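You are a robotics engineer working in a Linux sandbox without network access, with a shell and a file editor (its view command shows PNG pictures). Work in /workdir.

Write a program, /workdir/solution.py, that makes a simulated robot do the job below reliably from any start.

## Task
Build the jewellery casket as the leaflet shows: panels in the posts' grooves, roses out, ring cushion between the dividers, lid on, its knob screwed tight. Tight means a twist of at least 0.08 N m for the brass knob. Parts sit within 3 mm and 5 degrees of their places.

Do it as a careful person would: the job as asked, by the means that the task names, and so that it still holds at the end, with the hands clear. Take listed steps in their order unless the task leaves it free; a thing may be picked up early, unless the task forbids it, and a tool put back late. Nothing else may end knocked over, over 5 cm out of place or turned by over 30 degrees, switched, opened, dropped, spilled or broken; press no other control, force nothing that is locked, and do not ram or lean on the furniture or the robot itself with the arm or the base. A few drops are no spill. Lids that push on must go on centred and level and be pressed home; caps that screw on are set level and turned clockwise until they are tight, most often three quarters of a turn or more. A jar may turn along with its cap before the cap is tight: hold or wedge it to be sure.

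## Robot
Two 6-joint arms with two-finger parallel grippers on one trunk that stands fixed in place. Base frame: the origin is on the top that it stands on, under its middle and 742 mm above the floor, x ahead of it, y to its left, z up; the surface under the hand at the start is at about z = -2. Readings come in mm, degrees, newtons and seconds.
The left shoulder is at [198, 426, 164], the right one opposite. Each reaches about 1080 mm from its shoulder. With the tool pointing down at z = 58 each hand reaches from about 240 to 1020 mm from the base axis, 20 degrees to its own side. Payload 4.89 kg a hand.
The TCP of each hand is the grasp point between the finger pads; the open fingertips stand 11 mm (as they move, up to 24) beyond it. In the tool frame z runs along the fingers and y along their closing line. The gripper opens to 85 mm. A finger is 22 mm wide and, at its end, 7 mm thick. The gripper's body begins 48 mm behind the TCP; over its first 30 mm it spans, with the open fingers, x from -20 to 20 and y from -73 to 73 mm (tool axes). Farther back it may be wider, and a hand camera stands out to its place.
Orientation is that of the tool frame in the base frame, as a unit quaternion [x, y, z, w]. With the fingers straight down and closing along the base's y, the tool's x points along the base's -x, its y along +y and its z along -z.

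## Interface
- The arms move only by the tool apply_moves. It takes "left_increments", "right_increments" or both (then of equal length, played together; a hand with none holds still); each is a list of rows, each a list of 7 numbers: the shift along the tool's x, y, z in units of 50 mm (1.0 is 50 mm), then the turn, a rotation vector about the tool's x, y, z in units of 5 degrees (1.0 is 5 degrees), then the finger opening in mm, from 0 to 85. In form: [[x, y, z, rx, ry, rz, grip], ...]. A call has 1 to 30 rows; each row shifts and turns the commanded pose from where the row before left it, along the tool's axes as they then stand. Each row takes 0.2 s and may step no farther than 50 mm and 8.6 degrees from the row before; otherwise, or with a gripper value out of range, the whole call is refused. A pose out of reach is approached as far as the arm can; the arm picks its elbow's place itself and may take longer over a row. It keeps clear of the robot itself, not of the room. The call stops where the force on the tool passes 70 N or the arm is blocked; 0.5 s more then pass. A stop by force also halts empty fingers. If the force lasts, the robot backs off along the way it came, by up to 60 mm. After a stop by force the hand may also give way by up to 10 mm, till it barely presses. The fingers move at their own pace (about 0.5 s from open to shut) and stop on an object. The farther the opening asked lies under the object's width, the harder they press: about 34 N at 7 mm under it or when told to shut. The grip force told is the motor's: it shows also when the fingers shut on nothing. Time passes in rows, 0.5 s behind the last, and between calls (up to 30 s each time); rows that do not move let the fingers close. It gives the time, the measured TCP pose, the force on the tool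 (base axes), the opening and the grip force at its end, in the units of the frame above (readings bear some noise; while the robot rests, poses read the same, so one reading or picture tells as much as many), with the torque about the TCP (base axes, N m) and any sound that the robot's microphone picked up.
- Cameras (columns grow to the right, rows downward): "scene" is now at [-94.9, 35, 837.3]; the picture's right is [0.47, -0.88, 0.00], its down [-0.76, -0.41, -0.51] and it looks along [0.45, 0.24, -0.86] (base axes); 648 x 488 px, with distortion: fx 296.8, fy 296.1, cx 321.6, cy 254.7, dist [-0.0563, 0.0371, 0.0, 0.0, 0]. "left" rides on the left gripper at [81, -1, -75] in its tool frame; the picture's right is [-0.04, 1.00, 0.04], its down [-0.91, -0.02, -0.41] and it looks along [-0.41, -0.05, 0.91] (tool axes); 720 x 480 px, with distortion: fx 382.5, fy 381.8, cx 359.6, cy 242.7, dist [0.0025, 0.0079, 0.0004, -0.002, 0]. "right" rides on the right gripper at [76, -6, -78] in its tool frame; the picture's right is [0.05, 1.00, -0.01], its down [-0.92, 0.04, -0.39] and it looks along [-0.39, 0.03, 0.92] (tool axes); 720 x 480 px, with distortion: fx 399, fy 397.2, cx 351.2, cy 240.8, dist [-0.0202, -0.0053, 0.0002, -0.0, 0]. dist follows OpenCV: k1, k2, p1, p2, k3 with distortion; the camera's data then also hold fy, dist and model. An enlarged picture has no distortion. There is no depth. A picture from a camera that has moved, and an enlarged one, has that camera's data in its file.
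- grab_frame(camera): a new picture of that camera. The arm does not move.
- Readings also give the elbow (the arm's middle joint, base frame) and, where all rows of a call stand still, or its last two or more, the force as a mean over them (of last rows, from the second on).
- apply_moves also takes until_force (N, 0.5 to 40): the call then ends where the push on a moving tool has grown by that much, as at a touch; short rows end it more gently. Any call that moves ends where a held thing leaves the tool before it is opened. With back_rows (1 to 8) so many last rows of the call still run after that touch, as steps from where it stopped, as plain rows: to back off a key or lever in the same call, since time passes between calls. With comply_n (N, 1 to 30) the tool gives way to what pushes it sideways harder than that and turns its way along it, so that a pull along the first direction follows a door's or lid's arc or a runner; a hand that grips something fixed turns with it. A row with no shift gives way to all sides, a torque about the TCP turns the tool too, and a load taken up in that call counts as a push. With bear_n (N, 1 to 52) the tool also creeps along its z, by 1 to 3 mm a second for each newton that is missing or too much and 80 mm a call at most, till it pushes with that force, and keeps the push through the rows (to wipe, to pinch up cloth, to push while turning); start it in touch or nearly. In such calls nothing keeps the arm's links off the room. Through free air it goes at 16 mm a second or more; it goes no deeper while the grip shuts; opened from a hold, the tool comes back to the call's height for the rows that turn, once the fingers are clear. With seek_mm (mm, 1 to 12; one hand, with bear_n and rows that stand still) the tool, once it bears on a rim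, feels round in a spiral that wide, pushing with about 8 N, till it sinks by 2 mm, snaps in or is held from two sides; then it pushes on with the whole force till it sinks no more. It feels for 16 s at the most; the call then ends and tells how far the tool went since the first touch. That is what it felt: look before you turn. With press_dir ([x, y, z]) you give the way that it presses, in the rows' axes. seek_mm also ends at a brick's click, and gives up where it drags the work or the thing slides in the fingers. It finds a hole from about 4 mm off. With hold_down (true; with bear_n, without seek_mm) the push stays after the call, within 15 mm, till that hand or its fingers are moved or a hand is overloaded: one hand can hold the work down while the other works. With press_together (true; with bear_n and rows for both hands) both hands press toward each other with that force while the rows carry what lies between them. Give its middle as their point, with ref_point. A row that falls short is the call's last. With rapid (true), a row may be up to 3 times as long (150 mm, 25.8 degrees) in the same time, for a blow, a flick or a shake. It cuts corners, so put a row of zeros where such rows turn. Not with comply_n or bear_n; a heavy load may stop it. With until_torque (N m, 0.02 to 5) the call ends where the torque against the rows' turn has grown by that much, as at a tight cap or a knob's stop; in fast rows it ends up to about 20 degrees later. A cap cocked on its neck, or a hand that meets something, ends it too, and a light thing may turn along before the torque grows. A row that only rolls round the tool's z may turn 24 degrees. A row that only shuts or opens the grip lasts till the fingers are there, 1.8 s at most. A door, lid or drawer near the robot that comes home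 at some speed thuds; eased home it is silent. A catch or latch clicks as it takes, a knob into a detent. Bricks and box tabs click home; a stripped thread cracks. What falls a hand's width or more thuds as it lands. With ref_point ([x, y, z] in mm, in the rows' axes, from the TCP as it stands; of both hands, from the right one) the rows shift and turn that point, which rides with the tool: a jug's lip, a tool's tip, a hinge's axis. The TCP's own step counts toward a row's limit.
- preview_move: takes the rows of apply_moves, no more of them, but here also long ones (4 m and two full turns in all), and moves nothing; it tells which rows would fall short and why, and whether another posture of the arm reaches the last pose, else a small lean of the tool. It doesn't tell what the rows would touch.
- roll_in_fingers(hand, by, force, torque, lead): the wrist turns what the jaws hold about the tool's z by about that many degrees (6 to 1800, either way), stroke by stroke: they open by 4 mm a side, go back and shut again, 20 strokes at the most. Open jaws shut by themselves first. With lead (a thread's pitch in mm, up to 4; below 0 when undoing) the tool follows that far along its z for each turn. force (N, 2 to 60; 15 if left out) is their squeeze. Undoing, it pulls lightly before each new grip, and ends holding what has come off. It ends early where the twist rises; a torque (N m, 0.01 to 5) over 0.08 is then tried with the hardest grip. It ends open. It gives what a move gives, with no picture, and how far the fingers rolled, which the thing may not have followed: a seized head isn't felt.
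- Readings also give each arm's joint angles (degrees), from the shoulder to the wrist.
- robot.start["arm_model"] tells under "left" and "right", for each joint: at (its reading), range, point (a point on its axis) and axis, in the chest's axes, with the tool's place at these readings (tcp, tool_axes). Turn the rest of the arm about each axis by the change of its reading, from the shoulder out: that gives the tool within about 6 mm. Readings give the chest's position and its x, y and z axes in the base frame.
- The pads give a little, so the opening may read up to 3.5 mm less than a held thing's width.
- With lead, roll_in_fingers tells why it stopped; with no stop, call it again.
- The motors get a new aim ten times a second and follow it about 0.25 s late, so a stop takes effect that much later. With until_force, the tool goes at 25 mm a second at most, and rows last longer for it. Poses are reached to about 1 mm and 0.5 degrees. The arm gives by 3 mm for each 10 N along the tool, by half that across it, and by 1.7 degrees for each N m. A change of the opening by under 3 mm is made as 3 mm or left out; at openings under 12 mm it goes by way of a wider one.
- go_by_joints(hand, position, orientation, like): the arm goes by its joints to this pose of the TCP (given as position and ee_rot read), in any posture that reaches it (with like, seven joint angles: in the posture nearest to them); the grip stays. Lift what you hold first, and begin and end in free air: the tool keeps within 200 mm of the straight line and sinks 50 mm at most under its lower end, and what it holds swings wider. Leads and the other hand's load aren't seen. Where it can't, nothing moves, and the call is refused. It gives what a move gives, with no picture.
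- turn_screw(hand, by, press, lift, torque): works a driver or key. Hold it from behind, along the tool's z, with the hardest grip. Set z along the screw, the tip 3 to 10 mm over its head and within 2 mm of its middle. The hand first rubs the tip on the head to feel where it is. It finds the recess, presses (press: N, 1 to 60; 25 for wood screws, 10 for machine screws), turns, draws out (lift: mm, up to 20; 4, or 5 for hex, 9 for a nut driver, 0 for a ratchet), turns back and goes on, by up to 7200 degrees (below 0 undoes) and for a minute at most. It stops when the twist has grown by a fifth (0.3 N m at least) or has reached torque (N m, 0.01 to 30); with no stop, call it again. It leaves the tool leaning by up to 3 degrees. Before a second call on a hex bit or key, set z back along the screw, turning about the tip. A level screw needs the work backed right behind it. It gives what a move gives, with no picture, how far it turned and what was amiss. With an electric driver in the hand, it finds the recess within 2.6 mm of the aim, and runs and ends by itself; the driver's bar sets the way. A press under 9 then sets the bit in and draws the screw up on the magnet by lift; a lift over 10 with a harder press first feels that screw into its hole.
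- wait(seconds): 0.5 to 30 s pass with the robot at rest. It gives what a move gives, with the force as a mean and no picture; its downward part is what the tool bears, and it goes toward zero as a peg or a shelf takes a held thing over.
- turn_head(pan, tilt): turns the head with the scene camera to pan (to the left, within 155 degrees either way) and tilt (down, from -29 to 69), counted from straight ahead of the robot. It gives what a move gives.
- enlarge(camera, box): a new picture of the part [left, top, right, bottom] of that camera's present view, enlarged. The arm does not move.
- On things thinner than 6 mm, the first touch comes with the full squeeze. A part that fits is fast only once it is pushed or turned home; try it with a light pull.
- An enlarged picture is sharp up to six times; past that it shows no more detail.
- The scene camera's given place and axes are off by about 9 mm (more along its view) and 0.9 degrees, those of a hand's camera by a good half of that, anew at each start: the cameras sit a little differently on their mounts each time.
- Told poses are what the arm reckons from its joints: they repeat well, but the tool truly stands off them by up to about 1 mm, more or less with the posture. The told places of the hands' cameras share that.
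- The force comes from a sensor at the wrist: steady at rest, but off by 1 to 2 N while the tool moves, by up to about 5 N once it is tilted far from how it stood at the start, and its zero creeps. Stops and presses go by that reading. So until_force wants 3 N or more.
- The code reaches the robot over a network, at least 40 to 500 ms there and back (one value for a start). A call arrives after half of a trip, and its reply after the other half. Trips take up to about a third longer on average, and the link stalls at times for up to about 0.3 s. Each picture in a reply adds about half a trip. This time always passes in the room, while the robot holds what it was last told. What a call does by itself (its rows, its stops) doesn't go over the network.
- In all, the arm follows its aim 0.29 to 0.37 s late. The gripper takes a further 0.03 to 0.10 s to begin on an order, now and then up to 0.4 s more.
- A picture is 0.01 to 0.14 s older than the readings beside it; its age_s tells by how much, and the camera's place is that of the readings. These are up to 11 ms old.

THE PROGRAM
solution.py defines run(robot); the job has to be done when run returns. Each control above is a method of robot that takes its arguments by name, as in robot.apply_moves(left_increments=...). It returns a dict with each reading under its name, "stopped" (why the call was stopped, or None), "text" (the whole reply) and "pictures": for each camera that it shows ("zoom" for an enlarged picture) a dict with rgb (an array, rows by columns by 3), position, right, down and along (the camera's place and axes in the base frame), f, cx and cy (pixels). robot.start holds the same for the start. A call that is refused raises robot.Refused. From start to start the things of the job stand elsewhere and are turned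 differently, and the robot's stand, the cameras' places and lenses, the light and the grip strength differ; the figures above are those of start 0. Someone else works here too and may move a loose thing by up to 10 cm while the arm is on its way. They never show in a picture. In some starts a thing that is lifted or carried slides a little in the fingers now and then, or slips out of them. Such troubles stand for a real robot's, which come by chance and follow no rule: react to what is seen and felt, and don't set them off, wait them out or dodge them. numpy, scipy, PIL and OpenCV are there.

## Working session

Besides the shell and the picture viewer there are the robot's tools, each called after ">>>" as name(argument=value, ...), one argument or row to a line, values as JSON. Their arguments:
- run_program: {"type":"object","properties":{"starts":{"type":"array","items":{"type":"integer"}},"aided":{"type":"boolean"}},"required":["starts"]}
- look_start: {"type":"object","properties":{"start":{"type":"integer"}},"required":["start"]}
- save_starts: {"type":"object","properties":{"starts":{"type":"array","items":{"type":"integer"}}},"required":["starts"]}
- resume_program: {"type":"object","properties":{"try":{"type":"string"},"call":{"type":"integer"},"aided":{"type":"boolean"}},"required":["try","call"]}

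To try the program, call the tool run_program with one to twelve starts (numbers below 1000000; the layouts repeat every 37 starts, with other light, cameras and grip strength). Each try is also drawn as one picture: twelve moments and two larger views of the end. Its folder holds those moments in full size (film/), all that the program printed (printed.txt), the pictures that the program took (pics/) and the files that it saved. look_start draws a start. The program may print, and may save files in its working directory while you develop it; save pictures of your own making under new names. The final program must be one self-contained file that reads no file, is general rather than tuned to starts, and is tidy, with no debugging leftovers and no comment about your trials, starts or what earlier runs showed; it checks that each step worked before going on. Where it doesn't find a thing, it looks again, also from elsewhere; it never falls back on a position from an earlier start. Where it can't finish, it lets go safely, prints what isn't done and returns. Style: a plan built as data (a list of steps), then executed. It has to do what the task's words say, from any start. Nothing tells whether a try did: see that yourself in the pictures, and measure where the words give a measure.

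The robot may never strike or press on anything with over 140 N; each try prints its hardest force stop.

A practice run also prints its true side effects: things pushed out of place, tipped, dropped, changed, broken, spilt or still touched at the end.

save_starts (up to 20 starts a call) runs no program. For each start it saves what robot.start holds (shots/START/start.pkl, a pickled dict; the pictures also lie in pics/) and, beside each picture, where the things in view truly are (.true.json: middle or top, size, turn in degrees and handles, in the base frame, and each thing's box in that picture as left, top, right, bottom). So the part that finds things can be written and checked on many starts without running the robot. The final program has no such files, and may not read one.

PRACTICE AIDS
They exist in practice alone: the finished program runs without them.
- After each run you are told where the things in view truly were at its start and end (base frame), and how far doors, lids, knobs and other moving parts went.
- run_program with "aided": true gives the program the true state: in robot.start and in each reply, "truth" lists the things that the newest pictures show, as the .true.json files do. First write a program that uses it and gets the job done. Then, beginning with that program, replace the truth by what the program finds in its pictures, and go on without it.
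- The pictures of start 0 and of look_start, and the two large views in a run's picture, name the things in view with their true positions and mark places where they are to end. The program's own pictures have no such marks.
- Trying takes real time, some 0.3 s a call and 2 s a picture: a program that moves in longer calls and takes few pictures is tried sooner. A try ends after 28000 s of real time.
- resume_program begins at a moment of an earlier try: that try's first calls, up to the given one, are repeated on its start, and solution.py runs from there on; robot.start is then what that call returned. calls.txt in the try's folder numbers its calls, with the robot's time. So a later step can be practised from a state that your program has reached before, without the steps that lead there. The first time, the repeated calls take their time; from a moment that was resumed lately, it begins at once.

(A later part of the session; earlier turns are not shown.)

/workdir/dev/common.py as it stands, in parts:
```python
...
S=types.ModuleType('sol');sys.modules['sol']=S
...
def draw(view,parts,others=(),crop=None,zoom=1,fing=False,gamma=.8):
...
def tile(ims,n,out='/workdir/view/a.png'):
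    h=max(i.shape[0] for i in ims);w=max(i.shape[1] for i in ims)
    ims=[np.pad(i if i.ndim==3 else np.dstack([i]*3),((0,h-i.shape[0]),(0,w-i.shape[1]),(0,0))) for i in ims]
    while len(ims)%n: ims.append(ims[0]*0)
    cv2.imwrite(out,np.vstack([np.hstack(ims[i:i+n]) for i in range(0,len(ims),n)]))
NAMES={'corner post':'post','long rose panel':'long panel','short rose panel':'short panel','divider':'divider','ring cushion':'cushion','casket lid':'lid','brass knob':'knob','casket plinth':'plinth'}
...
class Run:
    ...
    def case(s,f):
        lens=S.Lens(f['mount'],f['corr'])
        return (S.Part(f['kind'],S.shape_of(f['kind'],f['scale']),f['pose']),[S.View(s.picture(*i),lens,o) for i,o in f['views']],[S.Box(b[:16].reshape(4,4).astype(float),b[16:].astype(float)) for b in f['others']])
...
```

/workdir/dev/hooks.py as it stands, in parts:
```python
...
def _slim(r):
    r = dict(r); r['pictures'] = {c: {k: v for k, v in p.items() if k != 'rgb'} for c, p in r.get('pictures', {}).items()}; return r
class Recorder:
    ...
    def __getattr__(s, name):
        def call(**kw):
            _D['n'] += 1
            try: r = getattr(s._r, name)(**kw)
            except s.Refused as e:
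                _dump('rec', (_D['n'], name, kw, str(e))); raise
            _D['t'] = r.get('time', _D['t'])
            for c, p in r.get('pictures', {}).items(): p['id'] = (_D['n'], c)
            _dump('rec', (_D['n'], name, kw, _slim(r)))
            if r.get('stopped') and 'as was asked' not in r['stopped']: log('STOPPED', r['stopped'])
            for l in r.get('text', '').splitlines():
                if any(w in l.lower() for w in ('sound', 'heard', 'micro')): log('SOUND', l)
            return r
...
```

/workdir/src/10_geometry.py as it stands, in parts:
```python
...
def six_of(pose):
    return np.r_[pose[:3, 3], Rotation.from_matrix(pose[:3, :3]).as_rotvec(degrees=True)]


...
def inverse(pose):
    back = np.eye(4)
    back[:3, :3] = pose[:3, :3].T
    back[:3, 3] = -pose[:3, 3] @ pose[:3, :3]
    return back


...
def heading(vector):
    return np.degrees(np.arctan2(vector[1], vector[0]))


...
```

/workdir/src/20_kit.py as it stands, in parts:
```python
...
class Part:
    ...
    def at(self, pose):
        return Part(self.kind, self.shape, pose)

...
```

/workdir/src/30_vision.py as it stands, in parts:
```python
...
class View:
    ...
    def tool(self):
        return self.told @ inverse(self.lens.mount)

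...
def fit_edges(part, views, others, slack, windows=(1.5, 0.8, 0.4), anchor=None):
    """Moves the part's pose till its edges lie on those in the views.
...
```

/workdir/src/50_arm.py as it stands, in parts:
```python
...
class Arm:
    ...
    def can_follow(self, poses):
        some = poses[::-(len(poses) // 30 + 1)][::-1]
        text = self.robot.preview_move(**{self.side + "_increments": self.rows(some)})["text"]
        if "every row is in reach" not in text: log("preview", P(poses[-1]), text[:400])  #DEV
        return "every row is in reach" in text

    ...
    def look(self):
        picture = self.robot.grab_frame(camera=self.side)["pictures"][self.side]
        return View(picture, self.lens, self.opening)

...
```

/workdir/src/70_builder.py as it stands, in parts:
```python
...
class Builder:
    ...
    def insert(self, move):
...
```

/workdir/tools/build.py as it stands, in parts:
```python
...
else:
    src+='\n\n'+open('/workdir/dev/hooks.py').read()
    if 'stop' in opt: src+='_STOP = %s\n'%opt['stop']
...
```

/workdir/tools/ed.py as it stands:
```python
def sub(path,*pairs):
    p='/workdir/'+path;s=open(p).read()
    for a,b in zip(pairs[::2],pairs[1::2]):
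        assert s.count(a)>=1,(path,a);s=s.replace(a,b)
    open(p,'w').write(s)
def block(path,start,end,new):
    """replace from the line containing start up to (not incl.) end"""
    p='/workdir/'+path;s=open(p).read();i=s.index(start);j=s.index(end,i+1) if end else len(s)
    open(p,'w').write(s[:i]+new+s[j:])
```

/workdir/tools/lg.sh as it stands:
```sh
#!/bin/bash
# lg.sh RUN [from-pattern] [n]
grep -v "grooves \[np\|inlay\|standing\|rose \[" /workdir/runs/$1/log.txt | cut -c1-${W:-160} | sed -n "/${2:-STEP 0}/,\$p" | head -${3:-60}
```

>>> run_program(
  starts=[0,9,13,14],
)

```text
start 0: the program ran to its end; ended at 571 s after 424 calls; force stops 0; side effects: none; picture: runs/009_start0/film.png
truly, at the start (base frame, mm): corner post middle [342.0, 489.0, 38.0], turned 52.0 degrees; corner post middle [330.0, 432.0, 39.0], turned 60.0 degrees; corner post middle [297.0, 392.0, 39.0], turned -129.0 degrees; corner post middle [265.0, 352.0, 39.0], turned -30.0 degrees; long rose panel middle [597.0, 463.0, 32.0], turned 50.0 degrees; long rose panel middle [646.0, 444.0, 32.0], turned 61.0 degrees; short rose panel middle [496.0, 534.0, 32.0], turned 55.0 degrees; short rose panel middle [457.0, 583.0, 32.0], turned 51.0 degrees; divider middle [557.0, 508.0, 24.0], turned 51.0 degrees; divider middle [486.0, 566.0, 24.0], turned 51.0 degrees; ring cushion middle [197.0, 246.0, 22.0], turned 62.0 degrees; casket lid middle [303.0, 126.0, 28.0], turned 51.0 degrees; brass knob middle [158.0, 167.0, 20.0], turned 116.0 degrees; casket leaflet middle [625.0, 180.0, 131.0], turned -128.0 degrees; casket plinth middle [425.0, 321.0, 19.0], turned -129.0 degrees; yellow shorts middle [189.0, -118.0, 31.0], its own corners (two of the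 hem, then the upper outer ends) [[149.0, -153.0, -1.0], [244.0, -224.0, 0.0], [323.0, -148.0, 2.0], [224.0, -33.0, 1.0]], the middle of its top edge [260.0, -155.0, 0.0], 18% lying open
truly, at the end (base frame, mm): corner post middle [335.0, 292.0, 44.0], turned -39.0 degrees; corner post middle [415.0, 227.0, 44.0], turned 51.0 degrees; corner post middle [435.0, 415.0, 44.0], turned -129.0 degrees; corner post middle [516.0, 350.0, 44.0], turned 141.0 degrees; long rose panel middle [466.0, 289.0, 50.0], turned 51.0 degrees; long rose panel middle [395.0, 324.0, 33.0], turned -115.0 degrees; short rose panel middle [496.0, 534.0, 32.0], turned 55.0 degrees; divider middle [557.0, 508.0, 24.0], turned 51.0 degrees; ring cushion middle [197.0, 246.0, 22.0], turned 62.0 degrees; casket lid middle [303.0, 125.0, 28.0], turned 51.0 degrees; brass knob middle [158.0, 167.0, 20.0], turned 116.0 degrees; casket leaflet middle [625.0, 180.0, 131.0], turned -128.0 degrees; casket plinth middle [425.0, 321.0, 19.0], turned -129.0 degrees; blue work board middle [394.0, 346.0, 9.0], turned -129.0 degrees; hair slide box middle [692.0, 840.0, 20.0], turned -92.0 degrees
slide a long panel into the grooves: the long panel does not find its seat
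slide a long panel into the grooves: no long panel is to be seen

start 9: the program ran to its end; ended at 388 s after 312 calls; force stops 0; side effects: none; picture: runs/009_start9/film.png
truly, at the start (base frame, mm): corner post middle [425.0, 418.0, 37.0], turned 60.0 degrees; corner post middle [361.0, 363.0, 38.0], turned 140.0 degrees; corner post middle [323.0, 331.0, 38.0], turned 40.0 degrees; corner post middle [261.0, 281.0, 37.0], turned 92.0 degrees; long rose panel middle [623.0, 363.0, 31.0], turned 40.0 degrees; long rose panel middle [652.0, 329.0, 31.0], turned 40.0 degrees; short rose panel middle [507.0, 500.0, 31.0], turned -140.0 degrees; short rose panel middle [594.0, 398.0, 31.0], turned 14.0 degrees; divider middle [548.0, 450.0, 23.0], turned 29.0 degrees; divider middle [565.0, 432.0, 23.0], turned -140.0 degrees; ring cushion middle [212.0, 215.0, 21.0], turned -147.0 degrees; casket lid middle [284.0, 82.0, 27.0], turned 30.0 degrees; brass knob middle [145.0, 134.0, 19.0], turned -26.0 degrees; casket leaflet middle [568.0, 45.0, 130.0], turned -142.0 degrees; blue work board middle [409.0, 269.0, 9.0], turned -140.0 degrees; casket plinth middle [434.0, 239.0, 18.0], turned -140.0 degrees
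truly, at the end (base frame, mm): corner post middle [408.0, 150.0, 43.0], turned 40.0 degrees; corner post middle [527.0, 251.0, 43.0], turned 131.0 degrees; corner post middle [372.0, 316.0, 22.0], turned -50.0 degrees; corner post middle [342.0, 227.0, 43.0], turned -50.0 degrees; long rose panel middle [623.0, 363.0, 31.0], turned 40.0 degrees; long rose panel middle [652.0, 329.0, 31.0], turned 40.0 degrees; short rose panel middle [594.0, 397.0, 31.0], turned 14.0 degrees; divider middle [548.0, 450.0, 23.0], turned 29.0 degrees; divider middle [565.0, 432.0, 23.0], turned -140.0 degrees; ring cushion middle [212.0, 215.0, 21.0], turned -147.0 degrees; casket lid middle [284.0, 82.0, 27.0], turned 30.0 degrees; brass knob middle [145.0, 134.0, 19.0], turned -26.0 degrees; casket leaflet middle [568.0, 45.0, 130.0], turned -142.0 degrees; casket plinth middle [434.0, 239.0, 18.0], turned -140.0 degrees; blue work board middle [409.0, 269.0, 9.0], turned -140.0 degrees
stand a post in the plinth: the arm stopped: stopped in row 11 (left hand): the held thing left the tool; the commanded pose is now the measured one
stand a post in the plinth: no post is to be seen
stand a post in the plinth: no post is to be seen

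start 13: the program ran to its end; ended at 969 s after 641 calls; force stops 0; side effects: none; picture: runs/009_start13/film.png
truly, at the start (base frame, mm): corner post middle [408.0, 449.0, 31.0], turned 60.0 degrees; corner post middle [363.0, 384.0, 32.0], turned 45.0 degrees; corner post middle [313.0, 365.0, 31.0], turned 45.0 degrees; corner post middle [238.0, 295.0, 31.0], turned -28.0 degrees; long rose panel middle [616.0, 402.0, 25.0], turned 45.0 degrees; long rose panel middle [658.0, 363.0, 25.0], turned 47.0 degrees; short rose panel middle [522.0, 485.0, 25.0], turned 78.0 degrees; short rose panel middle [494.0, 526.0, 25.0], turned 45.0 degrees; divider middle [565.0, 474.0, 18.0], turned 44.0 degrees; divider middle [585.0, 433.0, 18.0], turned 14.0 degrees; ring cushion middle [217.0, 227.0, 16.0], turned 50.0 degrees; casket lid middle [297.0, 120.0, 22.0], turned 44.0 degrees; brass knob middle [164.0, 142.0, 14.0], turned 69.0 degrees; casket leaflet middle [610.0, 107.0, 126.0], turned -133.0 degrees; casket plinth middle [442.0, 269.0, 13.0], turned -135.0 degrees; blue work board middle [415.0, 296.0, 4.0], turned -135.0 degrees
truly, at the end (base frame, mm): corner post middle [424.0, 183.0, 37.0], turned 44.0 degrees; corner post middle [532.0, 288.0, 37.0], turned 135.0 degrees; corner post middle [463.0, 359.0, 37.0], turned -135.0 degrees; corner post middle [355.0, 252.0, 37.0], turned -45.0 degrees; long rose panel middle [478.0, 236.0, 42.0], turned 44.0 degrees; long rose panel middle [400.0, 336.0, 23.0], turned 167.0 degrees; short rose panel middle [497.0, 324.0, 42.0], turned 134.0 degrees; short rose panel middle [390.0, 217.0, 42.0], turned -45.0 degrees; divider middle [452.0, 282.0, 41.0], turned -43.0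 degrees; divider middle [429.0, 256.0, 35.0], turned -46.0 degrees; ring cushion middle [218.0, 227.0, 16.0], turned 50.0 degrees; casket lid middle [298.0, 120.0, 22.0], turned 44.0 degrees; brass knob middle [165.0, 142.0, 14.0], turned 69.0 degrees; casket leaflet middle [610.0, 107.0, 126.0], turned -133.0 degrees; casket plinth middle [443.0, 270.0, 13.0], turned -135.0 degrees; blue work board middle [416.0, 296.0, 4.0], turned -135.0 degrees
stand a post in the plinth: the arm stopped: stopped in row 24 (left hand): the held thing left the tool; the commanded pose is now the measured one
stand a divider in the lining: the divider does not find its seat
stand a divider in the lining: no divider is to be seen

start 14: the program ran to its end; ended at 346 s after 276 calls; force stops 0; side effects: casket post is still touched; picture: runs/009_start14/film.png
truly, at the start (base frame, mm): corner post middle [373.0, 441.0, 32.0], turned -54.0 degrees; corner post middle [336.0, 405.0, 32.0], turned 143.0 degrees; corner post middle [299.0, 370.0, 32.0], turned 140.0 degrees; corner post middle [262.0, 334.0, 32.0], turned 36.0 degrees; long rose panel middle [599.0, 421.0, 24.0], turned 44.0 degrees; long rose panel middle [645.0, 380.0, 24.0], turned 40.0 degrees; short rose panel middle [447.0, 565.0, 24.0], turned 32.0 degrees; short rose panel middle [570.0, 473.0, 24.0], turned 83.0 degrees; divider middle [534.0, 471.0, 17.0], turned 82.0 degrees; divider middle [505.0, 519.0, 17.0], turned 76.0 degrees; ring cushion middle [207.0, 237.0, 15.0], turned -85.0 degrees; casket lid middle [280.0, 98.0, 21.0], turned -34.0 degrees; brass knob middle [141.0, 156.0, 13.0], turned 97.0 degrees; casket leaflet middle [576.0, 117.0, 124.0], turned -136.0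 degrees; casket plinth middle [416.0, 285.0, 12.0], turned -136.0 degrees; blue work board middle [389.0, 313.0, 2.0], turned -136.0 degrees
truly, at the end (base frame, mm): corner post middle [437.0, 376.0, 37.0], turned -136.0 degrees; corner post middle [508.0, 302.0, 37.0], turned 134.0 degrees; corner post middle [395.0, 193.0, 37.0], turned 44.0 degrees; corner post middle [262.0, 334.0, 32.0], turned 36.0 degrees; long rose panel middle [599.0, 421.0, 24.0], turned 44.0 degrees; long rose panel middle [645.0, 380.0, 24.0], turned 40.0 degrees; short rose panel middle [447.0, 565.0, 24.0], turned 32.0 degrees; short rose panel middle [570.0, 473.0, 24.0], turned 83.0 degrees; divider middle [534.0, 471.0, 17.0], turned 83.0 degrees; divider middle [505.0, 519.0, 17.0], turned 76.0 degrees; ring cushion middle [207.0, 236.0, 15.0], turned -85.0 degrees; casket lid middle [280.0, 98.0, 21.0], turned -34.0 degrees; brass knob middle [140.0, 156.0, 13.0], turned 97.0 degrees; blue work board middle [389.0, 313.0, 2.0], turned -136.0 degrees; casket plinth middle [416.0, 285.0, 12.0], turned -136.0 degrees; casket leaflet middle [576.0, 117.0, 124.0], turned -136.0 degrees
stand a post in the plinth: the fingers did not close on the post
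stand a post in the plinth: the fingers did not close on the post
```

```bash
cd /workdir; W=130; export W; tools/lg.sh 009_start0 "STEP 9 " 30; echo; tools/lg.sh 009_start13 "STEP 9 " 40 | sed '/STEP 10/,$d'; echo; tools/lg.sh 009_start13 "STEP 12 " 30;echo; tools/lg.sh 009_start14 "STEP 7 " 8; grep -h "gripped" runs/009_start14/log.txt; grep -B6 STOPPED runs/009_start13/log.txt | cut -c1-150
```

```text
[274 360] ==== STEP 9 slide a long panel into the grooves
[274 360] MOVE long panel (646.5 443.2 7.9 yaw -118.8 tilt 0.2) pitch 0 cost 2.1 (384.6 353.6 24.9 yaw 50.7 tilt 0.0) True
[282 368] measure long panel 0.77 0.64 [-0.37  0.61 -1.84  0.23  0.4   0.21] (647.2 443.2 6.0 yaw -118.6 tilt 0.5)
[284 372] settle 1 0.10 [-0.07 -0.01  0.5   0.07 -0.38  0.07]
[285 375] feel 27.1 of 28.0 False 4.0 [-0.3  0.  -0.5] [ 0.01 -0.05  0.01] [0.22 0.12]
[286 376] gripped 4.0 [-0.6 -0.1  0.2] [-0.26 -0.14 -0.5   0.13 -0.48  0.07]
[288 376] measure long panel 0.91 0.91 [ 0.15  0.16  0.09 -0.03  0.04 -0.03] (646.8 443.0 6.0 yaw -118.7 tilt 0.5)
[288 376] hold [ 0.86  0.1  53.98 -0.16  0.44 -0.04] loose [ 4.87 -0.03  5.42 -0.4  -5.04 -0.01]
[289 379] lifted 4.0 [ 0.1  0.  -0.6]
[289 379] grooves [-72.76   0.3   50.18] [72.85  0.24 49.74]
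[294 391] measure long panel 0.94 0.94 [-0.04 -0.03 -0.06  0.01  0.12  0.14] (384.8 353.7 100.7 yaw 50.6 tilt 0.5)
[294 391] hold [ 0.82  0.13 54.04 -0.15  0.31 -0.18] loose [ 0.63  0.06 -2.15  0.11 -0.65  0.03]
[295 391] measure plinth 0.68 0.61 [ 0.48 -0.9   0.1   0.   -0.   -0.2 ] (423.8 320.9 6.6 yaw -129.5 tilt 0.0)
[295 391] grooves [-72.76   0.3   50.18] [72.85  0.24 49.74]
[296 393] settle 1 0.85 [ 0.26 -0.39 -0.5  -0.11 -0.04 -0.01]
[297 396] feel 3.8 of 6.0 True 3.5 [-0.1  0.4 -0.1] [-0.04 -0.01  0.01] [0.66 0.35]
[297 396] peck 0.0 0.0 sunk 1.00
[300 400] settle 3 0.76 [ 0.16 -0.15  0.4  -0.01 -0.25  0.09]
[301 402] feel 3.5 of 6.0 True 3.5 [0.2 0.3 0.2] [-0.06  0.04 -0.01] [0.29 0.16]
[301 402] peck 1.08 0.0 sunk 1.10
[303 405] settle 2 0.84 [-0.39 -0.29 -0.09 -0.01  0.01 -0.01]
[304 407] feel 3.4 of 6.0 True 3.5 [0.  0.1 0.4] [-0.05  0.08  0.  ] [0.22 0.13]
[304 407] peck 0.764 0.445 sunk 0.90
[308 414] settle 4 1.14 [-0.02  0.21 -0.3   0.15 -0.05  0.25]
[309 416] feel 3.6 of 6.0 True 3.5 [-0.7  0.6  0.7] [-0.13 -0.03  0.  ] [ 0.42 -0.11]
[309 416] peck 0.0 0.63 sunk 1.00
[315 425] settle 6 0.48 [ 0.19 -0.03 -0.1  -0.05  0.11 -0.01]
[316 427] feel 2.9 of 6.0 True 3.5 [-0.2  0.4  0.7] [-0.09  0.04  0.01] [0.47 0.42]
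[316 427] peck -0.764 0.445 sunk 0.40
[319 432] settle 3 1.04 [-0.19  0.1  -0.1  -0.17 -0.45 -0.01]

[342 495] ==== STEP 9 slide a long panel into the grooves
[342 495] MOVE long panel (657.5 362.8 2.9 yaw -132.5 tilt 0.2) pitch 0 cost 2.0 (407.8 304.7 19.3 yaw 44.7 tilt 0.0) True
[350 505] measure long panel 0.94 0.92 [-0.34  0.25 -0.19  0.28  0.07 -0.06] (657.9 362.9 2.7 yaw -132.6 tilt 0.1)
[353 511] settle 2 0.59 [ 0.38  0.16  0.16 -0.08 -0.    0.15]
[354 514] feel 27.9 of 28.0 False 4.0 [ 0.1 -0.3  0.2] [0.05 0.01 0.  ] [-0.32 -0.01]
[355 516] gripped 3.6 [-0.2 -0.2  0.3] [ 0.44  0.37 -0.14 -0.08 -0.    0.15]
[357 516] measure long panel 0.94 0.94 [ 0.02 -0.32  0.07  0.06 -0.02 -0.09] (658.0 363.1 2.9 yaw -132.6 tilt 0.2)
[357 516] hold [-0.42 -0.13 52.05  0.14  0.03 -0.06] loose [ 1.17  0.07  1.59 -0.12 -0.41  0.01]
[358 518] lifted 3.6 [-0.2  0.1 -0.1]
[358 518] grooves [-68.55  -0.36  47.31] [68.99 -0.22 47.08]
[363 531] measure long panel 0.84 0.84 [ 0.01  0.25 -0.1  -0.55  0.05 -0.1 ] (408.4 304.2 91.0 yaw 45.1 tilt 0.4)
[363 531] hold [-0.42 -0.38 52.14 -0.41 -0.02  0.04] loose [ 0.97 -0.23 -5.14  0.41  0.2   0.11]
[364 531] measure plinth 0.84 0.80 [ 0.2   0.    0.02  0.   -0.   -0.03] (442.3 269.6 2.0 yaw -135.4 tilt 0.0)
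[364 531] grooves [-68.55  -0.36  47.31] [68.99 -0.22 47.08]
[367 537] settle 3 0.57 [-0.29  0.18  0.56  0.09 -0.08  0.07]
[368 540] feel 5.6 of 6.0 False 3.5 [-0.1 -1.2  3.3] [ 0.19 -0.07  0.  ] [ 0.34 -0.04]
[368 540] peck 0.0 0.0 sunk 3.26
[369 542] feel 16.9 of 40.8 True 6.0 [-0.7 -0.9  0.8] [ 0.09 -0.11 -0.02] [-0.6 -0.3]
[370 544] feel 0.0 of 30.9 True 4.0 [-0.2 -0.4  0.3] [ 0.06 -0.04  0.  ] [0.2 0. ]
[370 544] home? left 26.92 3.6
[371 546] feel -0.1 of 33.9 True 10.0 [ 0.1 -0.9  1.2] [ 0.12  0.   -0.02] [0.3 0.1]
[371 546] home? left 27.02 3.6
[373 558] feel 31.8 of 39.0 False 20.0 [-0.1  0.8 19.5] [ 0.07  0.04 -0.06] [0.9 0.5]
[373 558] home? left -4.78 3.6
[374 560] opened 12.7 [0.5 0.1 0.4]
[383 573] measure plinth 0.78 0.73 [-0.38 -0.07  0.13 -0.    0.   -0.04] (442.5 269.9 2.1 yaw -135.4 tilt 0.0)
[383 573] measure long panel 0.49 0.48 [-4.13 -2.93 -1.72 -2.84  9.03 -1.3 ] (407.2 299.5 17.6 yaw 43.2 tilt 9.4)
[383 573] INSPECT long panel [-4.33 -3.29 -1.85 -2.85  9.03 -1.2 ]

[457 693] ==== STEP 12 stand a divider in the lining
[457 693] MOVE divider (585.3 433.0 2.4 yaw 13.6 tilt 0.6) pitch 0 cost 1.1 (427.9 255.5 19.7 yaw -45.4 tilt 0.0) True
[465 707] measure divider 0.84 0.81 [-0.15  0.2  -0.27  0.61 -0.08  0.15] (585.1 433.2 2.2 yaw 13.8 tilt 0.1)
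[467 711] settle 1 0.37 [-0.04  0.25 -0.04  0.06 -0.25  0.09]
[468 714] feel 27.1 of 28.0 False 4.0 [-0.3 -0.5  0.7] [ 0.08 -0.04  0.01] [-0.11  0.29]
[469 716] gripped 3.6 [-0.2 -0.5  0.5] [ 0.04  0.38 -0.94  0.06 -0.25  0.09]
[471 716] measure divider 0.93 0.93 [-0.24  0.13 -0.04 -0.35 -0.11 -0.07] (585.2 433.4 2.3 yaw 13.8 tilt 0.3)
[471 716] hold [ 0.38 -0.2  43.18  0.29  0.14 -0.02] loose [ 0.15 -0.15  1.85  0.14 -1.1  -0.2 ]
[472 719] lifted 3.6 [ 0.  -0.4  0. ]
[476 725] measure divider 0.92 0.92 [ 0.03  0.1  -0.    0.2  -0.06  0.03] (428.8 254.7 81.0 yaw -45.0 tilt 0.2)
[476 725] hold [ 0.36 -0.1  43.18  0.08  0.08 -0.05] loose [ 1.95  0.26 -5.76 -0.82  0.15 -0.03]
[477 725] measure plinth 0.77 0.76 [ 0.02 -0.04 -0.25 -0.   -0.    0.03] (442.7 270.1 2.1 yaw -135.4 tilt 0.0)
[481 733] settle 4 0.45 [-0.09 -0.04 -0.2  -0.01  0.11 -0.14]
[482 739] feel 40.8 of 39.6 False 3.5 [ 0.1 -0.5  0.8] [0.07 0.02 0.  ] [ 0.32 -0.27]
[486 746] settle 4 0.97 [-0.16  0.03  0.01 -0.22  0.2   0.12]
[487 748] feel 6.4 of 6.0 False 3.5 [-0.3 -1.   0.5] [0.07 0.02 0.02] [0.1  0.03]
[487 748] peck 0.0 0.0 sunk 3.91
[488 750] feel 1.7 of 5.5 True 4.0 [-0.5 -0.4  1. ] [ 0.05 -0.09  0.02] [-0.2 -0.1]
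[488 750] home? left -0.20 3.6
[489 751] opened 12.7 [-0.3 -0.4  0.6]
[498 762] measure plinth 0.71 0.61 [-0.02 -0.22 -0.06  0.    0.   -0.04] (442.5 270.3 2.0 yaw -135.4 tilt 0.0)
[498 762] measure divider 0.92 0.87 [ 0.26  0.59 -0.46  0.38  0.05 -0.02] (428.4 255.7 19.0 yaw -45.4 tilt 0.4)
[498 762] INSPECT divider [ 0.5   0.57 -0.4   0.38  0.05  0.02]
[498 762] ==== STEP 13 stand a divider in the lining
[498 762] MOVE divider (565.4 473.9 2.2 yaw -135.7 tilt 0.2) pitch 0 cost 1.2 (457.4 284.9 19.4 yaw 134.6 tilt 0.0) True
[506 773] measure divider 0.90 0.89 [ 0.03 -0.01  0.4  -0.    0.15  0.02] (565.3 473.9 2.6 yaw -135.7 tilt 0.2)
[508 777] settle 1 0.57 [-0.39  0.09 -0.54  0.27 -0.29  0.11]
[509 780] feel 27.7 of 28.0 False 4.0 [ 0.3 -0.6  0.4] [0.08 0.05 0.01] [-0.03  0.01]
[510 782] gripped 3.6 [ 0.2 -0.7  0.8] [-0.25  0.08 -0.84  0.12 -0.23  0.11]
[512 782] measure divider 0.97 0.97 [ 0.08 -0.02  0.01 -0.2  -0.07 -0.1 ] (565.5 473.8 2.6 yaw -135.8 tilt 0.1)

[205 262] ==== STEP 7 stand a post in the plinth
[205 262] MOVE post (261.3 334.0 0.8 yaw 36.4 tilt 0.4) pitch 0 cost 1.9 (323.5 266.5 5.5 yaw -46.1 tilt 0.0) True
[213 270] measure post 0.92 0.91 [ 0.42 -0.16  0.21  0.02 -0.45 -0.64] (261.8 334.1 1.0 yaw 35.8 tilt 0.3)
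[215 274] settle 1 0.24 [-0.14  0.09  0.5  -0.13  0.11 -0.31]
[216 277] feel 5.9 of 28.0 False 4.0 [-0.1 -0.6  0.3] [ 0.09 -0.01 -0.01] [ 0.22 -0.05]
[217 279] gripped 7.6 [-0.1 -2.6  5.3] [ -0.33  -0.28 -24.     0.09   0.18  -0.2 ]
[217 279] TROUBLE the fingers did not close on the post
[218 281] opened 16.8 [ 0.  -0.5 -0.3]
[106 131] gripped 17.6 [-0.2  0.   0.7] [-0.5   0.01 -0.27  0.03  0.06 -0.01]
[146 185] gripped 17.6 [ 0.1 -0.1  0.4] [ 0.02 -0.15 -0.64  0.12  0.15  0.14]
[182 233] gripped 17.6 [-0.6  0.6  0. ] [-0.25 -0.36 -0.87 -0.08 -0.04  0.18]
[217 279] gripped 7.6 [-0.1 -2.6  5.3] [ -0.33  -0.28 -24.     0.09   0.18  -0.2 ]
[276 346] gripped 7.6 [-0.3 -2.3  5.5] [  0.27  -0.95 -23.95  -0.02   0.15  -0.03]
[141 200] settle 1 0.45 [ 0.2   0.24 -0.3   0.07 -0.16  0.06]
[142 203] feel 28.0 of 28.0 False 4.0 [-0.1 -0.5  0.2] [ 0.08 -0.02  0.  ] [-0.1  -0.11]
[143 205] gripped 16.7 [ 0.  -0.5  0.7] [-0.02  0.18  0.2   0.   -0.31  0.06]
[145 205] measure post 0.95 0.95 [-0.04 -0.57 -0.19 -0.27 -0.21  0.12] (363.6 383.5 3.1 yaw 44.0 tilt 0.2)
[145 205] hold [ 0.3   0.4  59.89 -0.28  0.52 -0.18] loose [-0.22 -0.11 -0.51 -0.05 -0.34  0.24]
[146 208] lifted 16.7 [-0.6 -0.2 -0.8]
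[148 214] STOPPED stopped in row 24 (left hand): the held thing left the tool; the commanded pose is now the measured one
```

```bash
cd /workdir && cat > dev/t_pl.py <<'EOF'
from common import *
for name in sys.argv[1:]:
    R=Run(name);ref=None;print(name)
    for f in R.fits:
        if f['kind']!='plinth' or f['n']>380: continue
        part,views,others=R.case(f)
        if ref is None: ref=f['out']
        out=[]
        for v in views:
            g=S.fit_edges(part.at(ref),[v],others,(2,2,.01,.01,.01,.5 if v.focal[0]<500 else .01),(1.2,.6,.3));d=S.six_of(S.inverse(ref)@g.pose)
            e=(g.pose-ref)[:3,3]@v.tool[:3,:3]
            out.append('%s y%4d %5.2f %5.2f %5.2f t%5.2f %5.2f s%.1f'%('F' if v.focal[0]<500 else 'Z',S.heading((S.inverse(ref)@v.tool)[:3,0]),d[0],d[1],d[5],e[0],e[1],g.score))
        print(f['n'],f['tag'][:4],' | '.join(out[::2] if len(out)==4 else out))
EOF
python dev/t_pl.py 009_start0 007_start9; cat > dev/show.py <<'EOF'
"""show.py RUN n[,n..] [kind]: overlays of the fits made at these calls"""
from common import *
R=Run(sys.argv[1]);ns=[int(x) for x in sys.argv[2].split(',')];ims=[]
for f in R.fits:
    if f['n'] in ns and (len(sys.argv)<4 or sys.argv[3] in f['kind']):
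        part,views,others=R.case(f);ims+=[draw(v,[part.at(f['out'])],others) for v in views];print(f['n'],f['tag'],f['kind'],round(f['score'],2))
tile(ims[:9],min(3,len(ims)) if len(ims)!=4 else 2)
EOF
python dev/show.py 009_start0 282,294,295
```

```text
009_start0[ WARN:0@0.256] global loadsave.cpp:275 findDecoder imread_('/workdir/runs/009_start0/pics/043_left.png'): can't open/read file: check file path/integrity
Traceback (most recent call last):
  File "/workdir/dev/t_pl.py", line 6, in <module>
    part,views,others=R.case(f)
                      ~~~~~~^^^
  File "/workdir/dev/common.py", line 41, in case
    return (S.Part(f['kind'],S.shape_of(f['kind'],f['scale']),f['pose']),[S.View(s.picture(*i),lens,o) for i,o in f['views']],[S.Box(b[:16].reshape(4,4).astype(float),b[16:].astype(float)) for b in f['others']])
                                                                                 ~~~~~~~~~^^^^
  File "/workdir/dev/common.py", line 38, in picture
    p=dict(s.rec[n][3]['pictures'][cam]);p['rgb']=cv2.imread(f'{s.dir}/pics/{n:03d}_{cam}.png')[:,:,::-1].copy();return p
                                                  ~~~~~~~~~~~~~~~~~~~~~~~~~~~~~~~~~~~~~~~~~~~~~^^^^^^^^^^
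TypeError: 'NoneType' object is not subscriptable
[ WARN:0@0.194] global loadsave.cpp:275 findDecoder imread_('/workdir/runs/009_start0/pics/278_zoom.png'): can't open/read file: check file path/integrity
Traceback (most recent call last):
  File "/workdir/dev/show.py", line 6, in <module>
    part,views,others=R.case(f);ims+=[draw(v,[part.at(f['out'])],others) for v in views];print(f['n'],f['tag'],f['kind'],round(f['score'],2))
                      ~~~~~~^^^
  File "/workdir/dev/common.py", line 41, in case
    return (S.Part(f['kind'],S.shape_of(f['kind'],f['scale']),f['pose']),[S.View(s.picture(*i),lens,o) for i,o in f['views']],[S.Box(b[:16].reshape(4,4).astype(float),b[16:].astype(float)) for b in f['others']])
                                                                                 ~~~~~~~~~^^^^
  File "/workdir/dev/common.py", line 38, in picture
    p=dict(s.rec[n][3]['pictures'][cam]);p['rgb']=cv2.imread(f'{s.dir}/pics/{n:03d}_{cam}.png')[:,:,::-1].copy();return p
                                                  ~~~~~~~~~~~~~~~~~~~~~~~~~~~~~~~~~~~~~~~~~~~~~^^^^^^^^^^
TypeError: 'NoneType' object is not subscriptable
```

View /workdir/view/a.png

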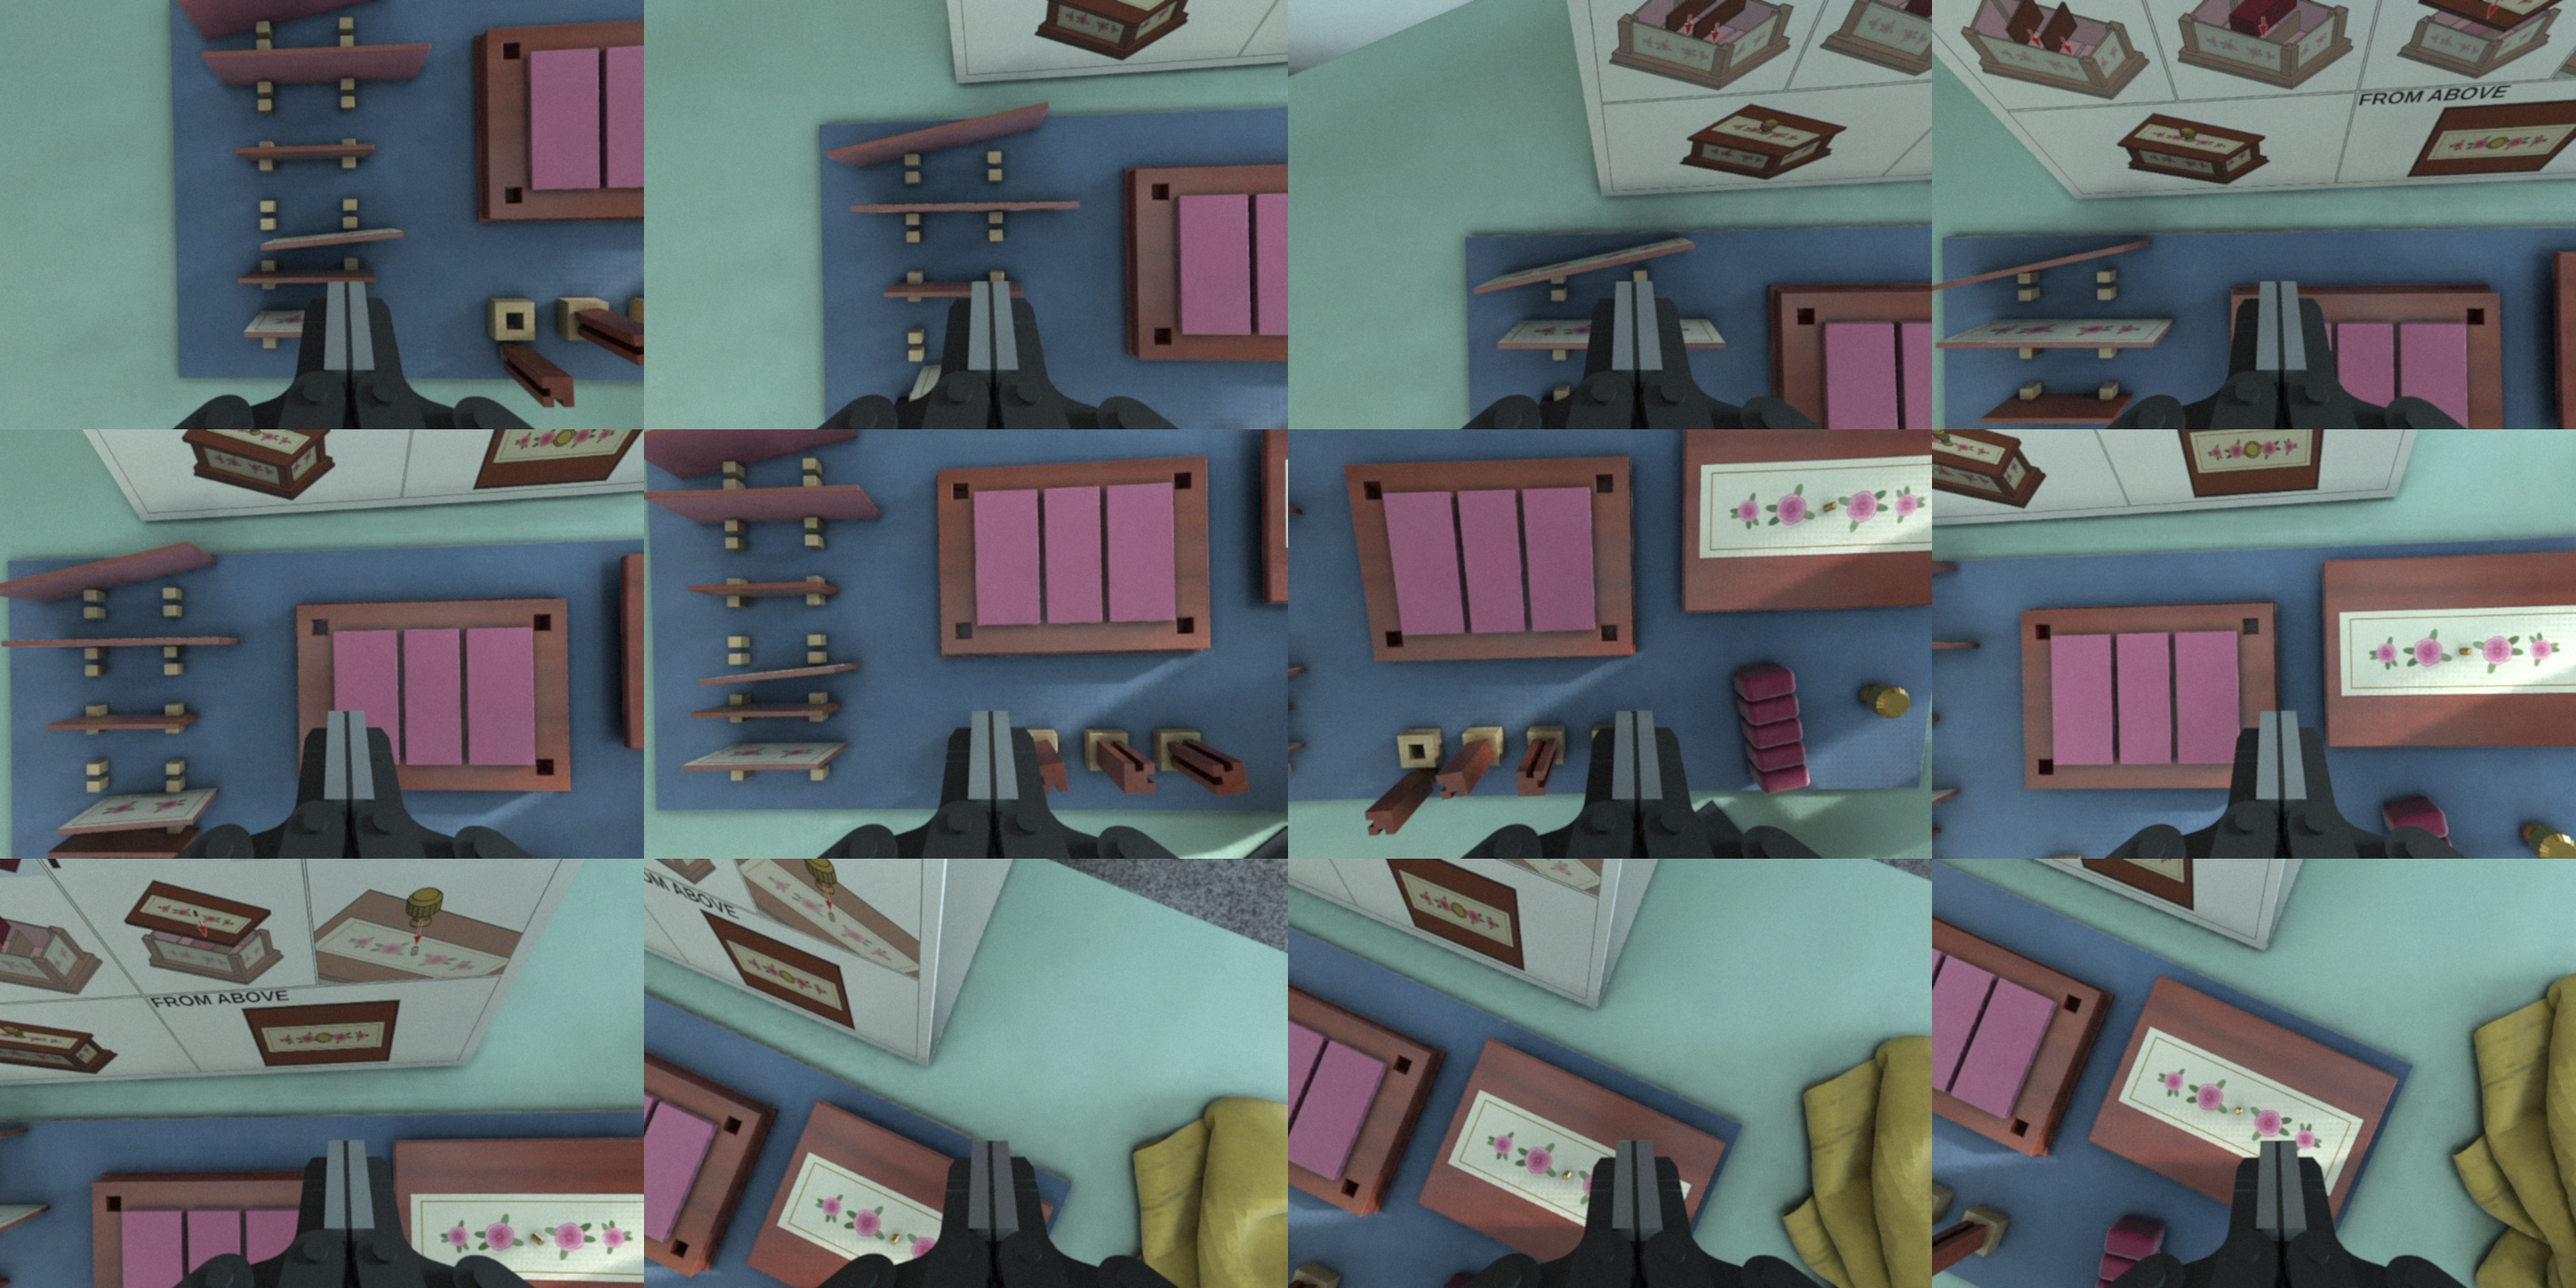

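```bash
cd /workdir && python - <<'EOF'
import sys;sys.path.insert(0,'tools');sys.path.insert(0,'dev')
from ed import *
sub('dev/hooks.py',"{k: v for k, v in p.items() if k != 'rgb'}","{k: cv2.imencode('.jpg', np.asarray(v)[:, :, ::-1], [cv2.IMWRITE_JPEG_QUALITY, 95, cv2.IMWRITE_JPEG_SAMPLING_FACTOR, cv2.IMWRITE_JPEG_SAMPLING_FACTOR_444])[1] if k == 'rgb' else v for k, v in p.items()}")
sub('dev/common.py',"cv2.imread(f'{s.dir}/pics/{n:03d}_{cam}.png')","cv2.imdecode(p['rgb'],1)",
"    cv2.imwrite(out,np.vstack([np.hstack(ims[i:i+n]) for i in range(0,len(ims),n)]))","    im=np.vstack([np.hstack(ims[i:i+n]) for i in range(0,len(ims),n)]);z=min(1,1700/im.shape[1]);cv2.imwrite(out,cv2.resize(im,None,fx=z,fy=z,interpolation=cv2.INTER_AREA))")
from common import *
R=Run('009_start14')
for n in (215,216): print([l for l in R.rec[n][3]['text'].splitlines() if not l.startswith(('right','chest','head'))])
for nm in ('009_start14','009_start0','009_start9','009_start13'):
    R=Run(nm);print(nm,len(glob.glob(R.dir+'/pics/*png')))
    for n,r in R.rec.items():
        if isinstance(r[3],dict):
            for l in r[3].get('text','').splitlines():
                if not l.startswith(('right','chest','head','left_','time','left joints','every row')) and 'as was asked' not in l and r[1] not in('grab_frame','enlarge'): print(n,l[:250])
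EOF
ls runs/009_start0/pics | grep png | tr '\n' ' '; cat runs/009_start0/log.txt | grep -A45 "^.316 427. peck" | grep feel
```

```text
['time: 273.9', 'left_position: [261.9, 334.0, 90.1]', 'left_ee_rot: [-0.31, 0.951, 0.003, -0.001]', 'left_ft_force: [-0.3, -0.4, 0.3]', 'left_moment: [0.06, -0.04, -0.01]', 'left_gripper_width: 33.6', 'left_finger_force: 0.1', 'left_joint angles: [-14.1, -42.9, 0.0, 154.3, 111.2, 90.3, 22.0]', 'left_elbow: [-219.0, 343.0, 475.1]', "left joints allow a turn about the tool's z of: [0.0, -150.0]"]
['time: 277.1', 'left_position: [262.1, 333.9, 84.4]', 'left_ee_rot: [-0.31, 0.951, 0.003, -0.001]', 'left_ft_force: [-0.1, -0.6, 0.3]', 'left_moment: [0.09, -0.01, -0.01]', 'left_gripper_width: 33.6', 'left_finger_force: 0.0', 'left_joint angles: [-14.1, -42.3, 0.0, 155.0, 112.6, 90.3, 22.0]', 'left_elbow: [-216.2, 344.0, 479.2]', "left joints allow a turn about the tool's z of: [0.0, -150.0]"]
009_start14 96
009_start0 123
009_start9 109
182 stopped in row 11 (left hand): the held thing left the tool; the commanded pose is now the measured one
009_start13 196
148 stopped in row 24 (left hand): the held thing left the tool; the commanded pose is now the measured one
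000_left.png 000_right.png 000_scene.png 005_left.png 008_left.png 012_left.png 015_left.png 019_left.png 022_left.png 026_left.png 029_left.png 033_left.png 036_left.png 040_left.png 044_left.png 047_left.png 051_left.png 054_left.png 058_left.png 061_left.png 065_left.png 068_left.png 072_left.png 075_left.png 078_left.png 082_left.png 085_left.png 089_left.png 092_left.png 096_left.png 099_left.png 103_left.png 106_left.png 109_left.png 113_left.png 114_zoom.png 118_left.png 119_zoom.png 125_left.png 126_zoom.png 131_left.png 132_zoom.png 133_zoom.png 144_left.png 145_zoom.png 149_left.png 150_zoom.png 153_left.png 154_zoom.png 158_left.png 159_zoom.png 164_left.png 165_zoom.png 170_left.png 171_zoom.png 172_zoom.png 185_left.png 186_zoom.png 189_left.png 190_zoom.png 193_left.png 194_zoom.png 198_left.png 199_zoom.png 204_left.png 205_zoom.png 210_left.png 211_zoom.png 212_zoom.png 222_left.png 223_zoom.png 226_left.png 227_zoom.png 230_left.png 231_zoom.png 235_left.png 236_zoom.png 241_left.png 242_zoom.png 248_left.png 249_zoom.png 250_zoom.png 263_left.png 264_zoom.png 267_left.png 268_zoom.png 272_left.png 273_zoom.png 276_left.png 277_zoom.png 283_left.png 284_zoom.png 289_left.png 290_zoom.png 291_zoom.png 303_left.png 304_zoom.png 307_left.png 308_zoom.png 311_left.png 312_zoom.png 316_left.png 317_zoom.png 322_left.png 323_zoom.png 329_left.png 330_zoom.png 331_zoom.png 423_left.png 427_left.png 430_left.png 433_left.png 436_left.png 439_left.png 442_left.png 445_left.png 448_left.png 451_left.png 454_left.png 457_left.png 461_left.png 464_left.png 467_left.png [320 434] feel 3.8 of 6.0 True 3.5 [-0.3  0.6  0.2] [-0.1  0.   0. ] [0.37 0.15]
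[326 444] feel 3.4 of 6.0 True 3.5 [0.4 0.3 0.6] [-0.06  0.1   0.01] [ 0.08 -0.33]
[328 447] feel 2.9 of 6.0 True 3.5 [-0.2  0.8  0.7] [-0.12  0.02 -0.01] [0.23 0.42]
[331 452] feel 3.3 of 6.0 True 3.5 [0.2 0.4 0.2] [-0.04  0.07  0.01] [ 0.24 -0.21]
[333 456] feel 3.8 of 6.0 True 3.5 [0.1 0.2 0.2] [0.   0.03 0.  ] [0.6  0.13]
[337 462] feel 3.8 of 6.0 True 3.5 [-0.2  0.3  0.9] [-0.08  0.09 -0.01] [0.65 0.26]
[342 470] feel 3.7 of 6.0 True 3.5 [0.4 0.2 0.5] [-0.02  0.06  0.  ] [0.42 0.27]
[346 477] feel 3.8 of 6.0 True 3.5 [ 0.  -0.2  0.6] [0.   0.05 0.  ] [0.4  0.09]
[352 487] feel 3.6 of 6.0 True 3.5 [-0.5  0.3  1.6] [-0.09  0.07 -0.02] [0.05 0.14]
[356 494] feel 3.6 of 6.0 True 3.5 [-0.1 -0.1  0. ] [0.01 0.   0.  ] [ 0.6  -0.15]
[360 500] feel 3.5 of 6.0 True 3.5 [-0.1 -0.1 -0.3] [0.02 0.   0.01] [0.23 0.17]
[362 504] feel 3.0 of 6.0 True 3.5 [-0.5 -0.1  0.7] [ 0.    0.02 -0.02] [0.02 0.13]
[364 507] feel 3.3 of 6.0 True 3.5 [-0.4 -0.2  0.3] [ 0.05 -0.04 -0.01] [ 0.27 -0.14]
[367 513] feel 4.1 of 6.0 True 3.5 [-0.2  0.2  0.1] [-0.01 -0.01  0.01] [ 0.34 -0.07]
[370 518] feel 3.4 of 6.0 True 3.5 [-0.3  0.4  0. ] [-0.05 -0.02  0.  ] [0.3  0.05]
```

```bash
cd /workdir && sed -n 1,12p runs/009_start0/calls.txt; awk '{print $4,$5,$6}' runs/009_start0/calls.txt | sort | uniq -c
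```

```text
1 4.4 s apply_moves
2 4.5 s preview_move
3 10.1 s apply_moves
4 10.2 s grab_frame
5 10.8 s preview_move
6 14.6 s apply_moves
7 14.7 s grab_frame
8 15.1 s preview_move
9 17.5 s apply_moves
10 17.6 s grab_frame
11 18.0 s preview_move
12 20.7 s apply_moves
    230 apply_moves  
     40 enlarge  
     80 grab_frame  
     74 preview_move  
```

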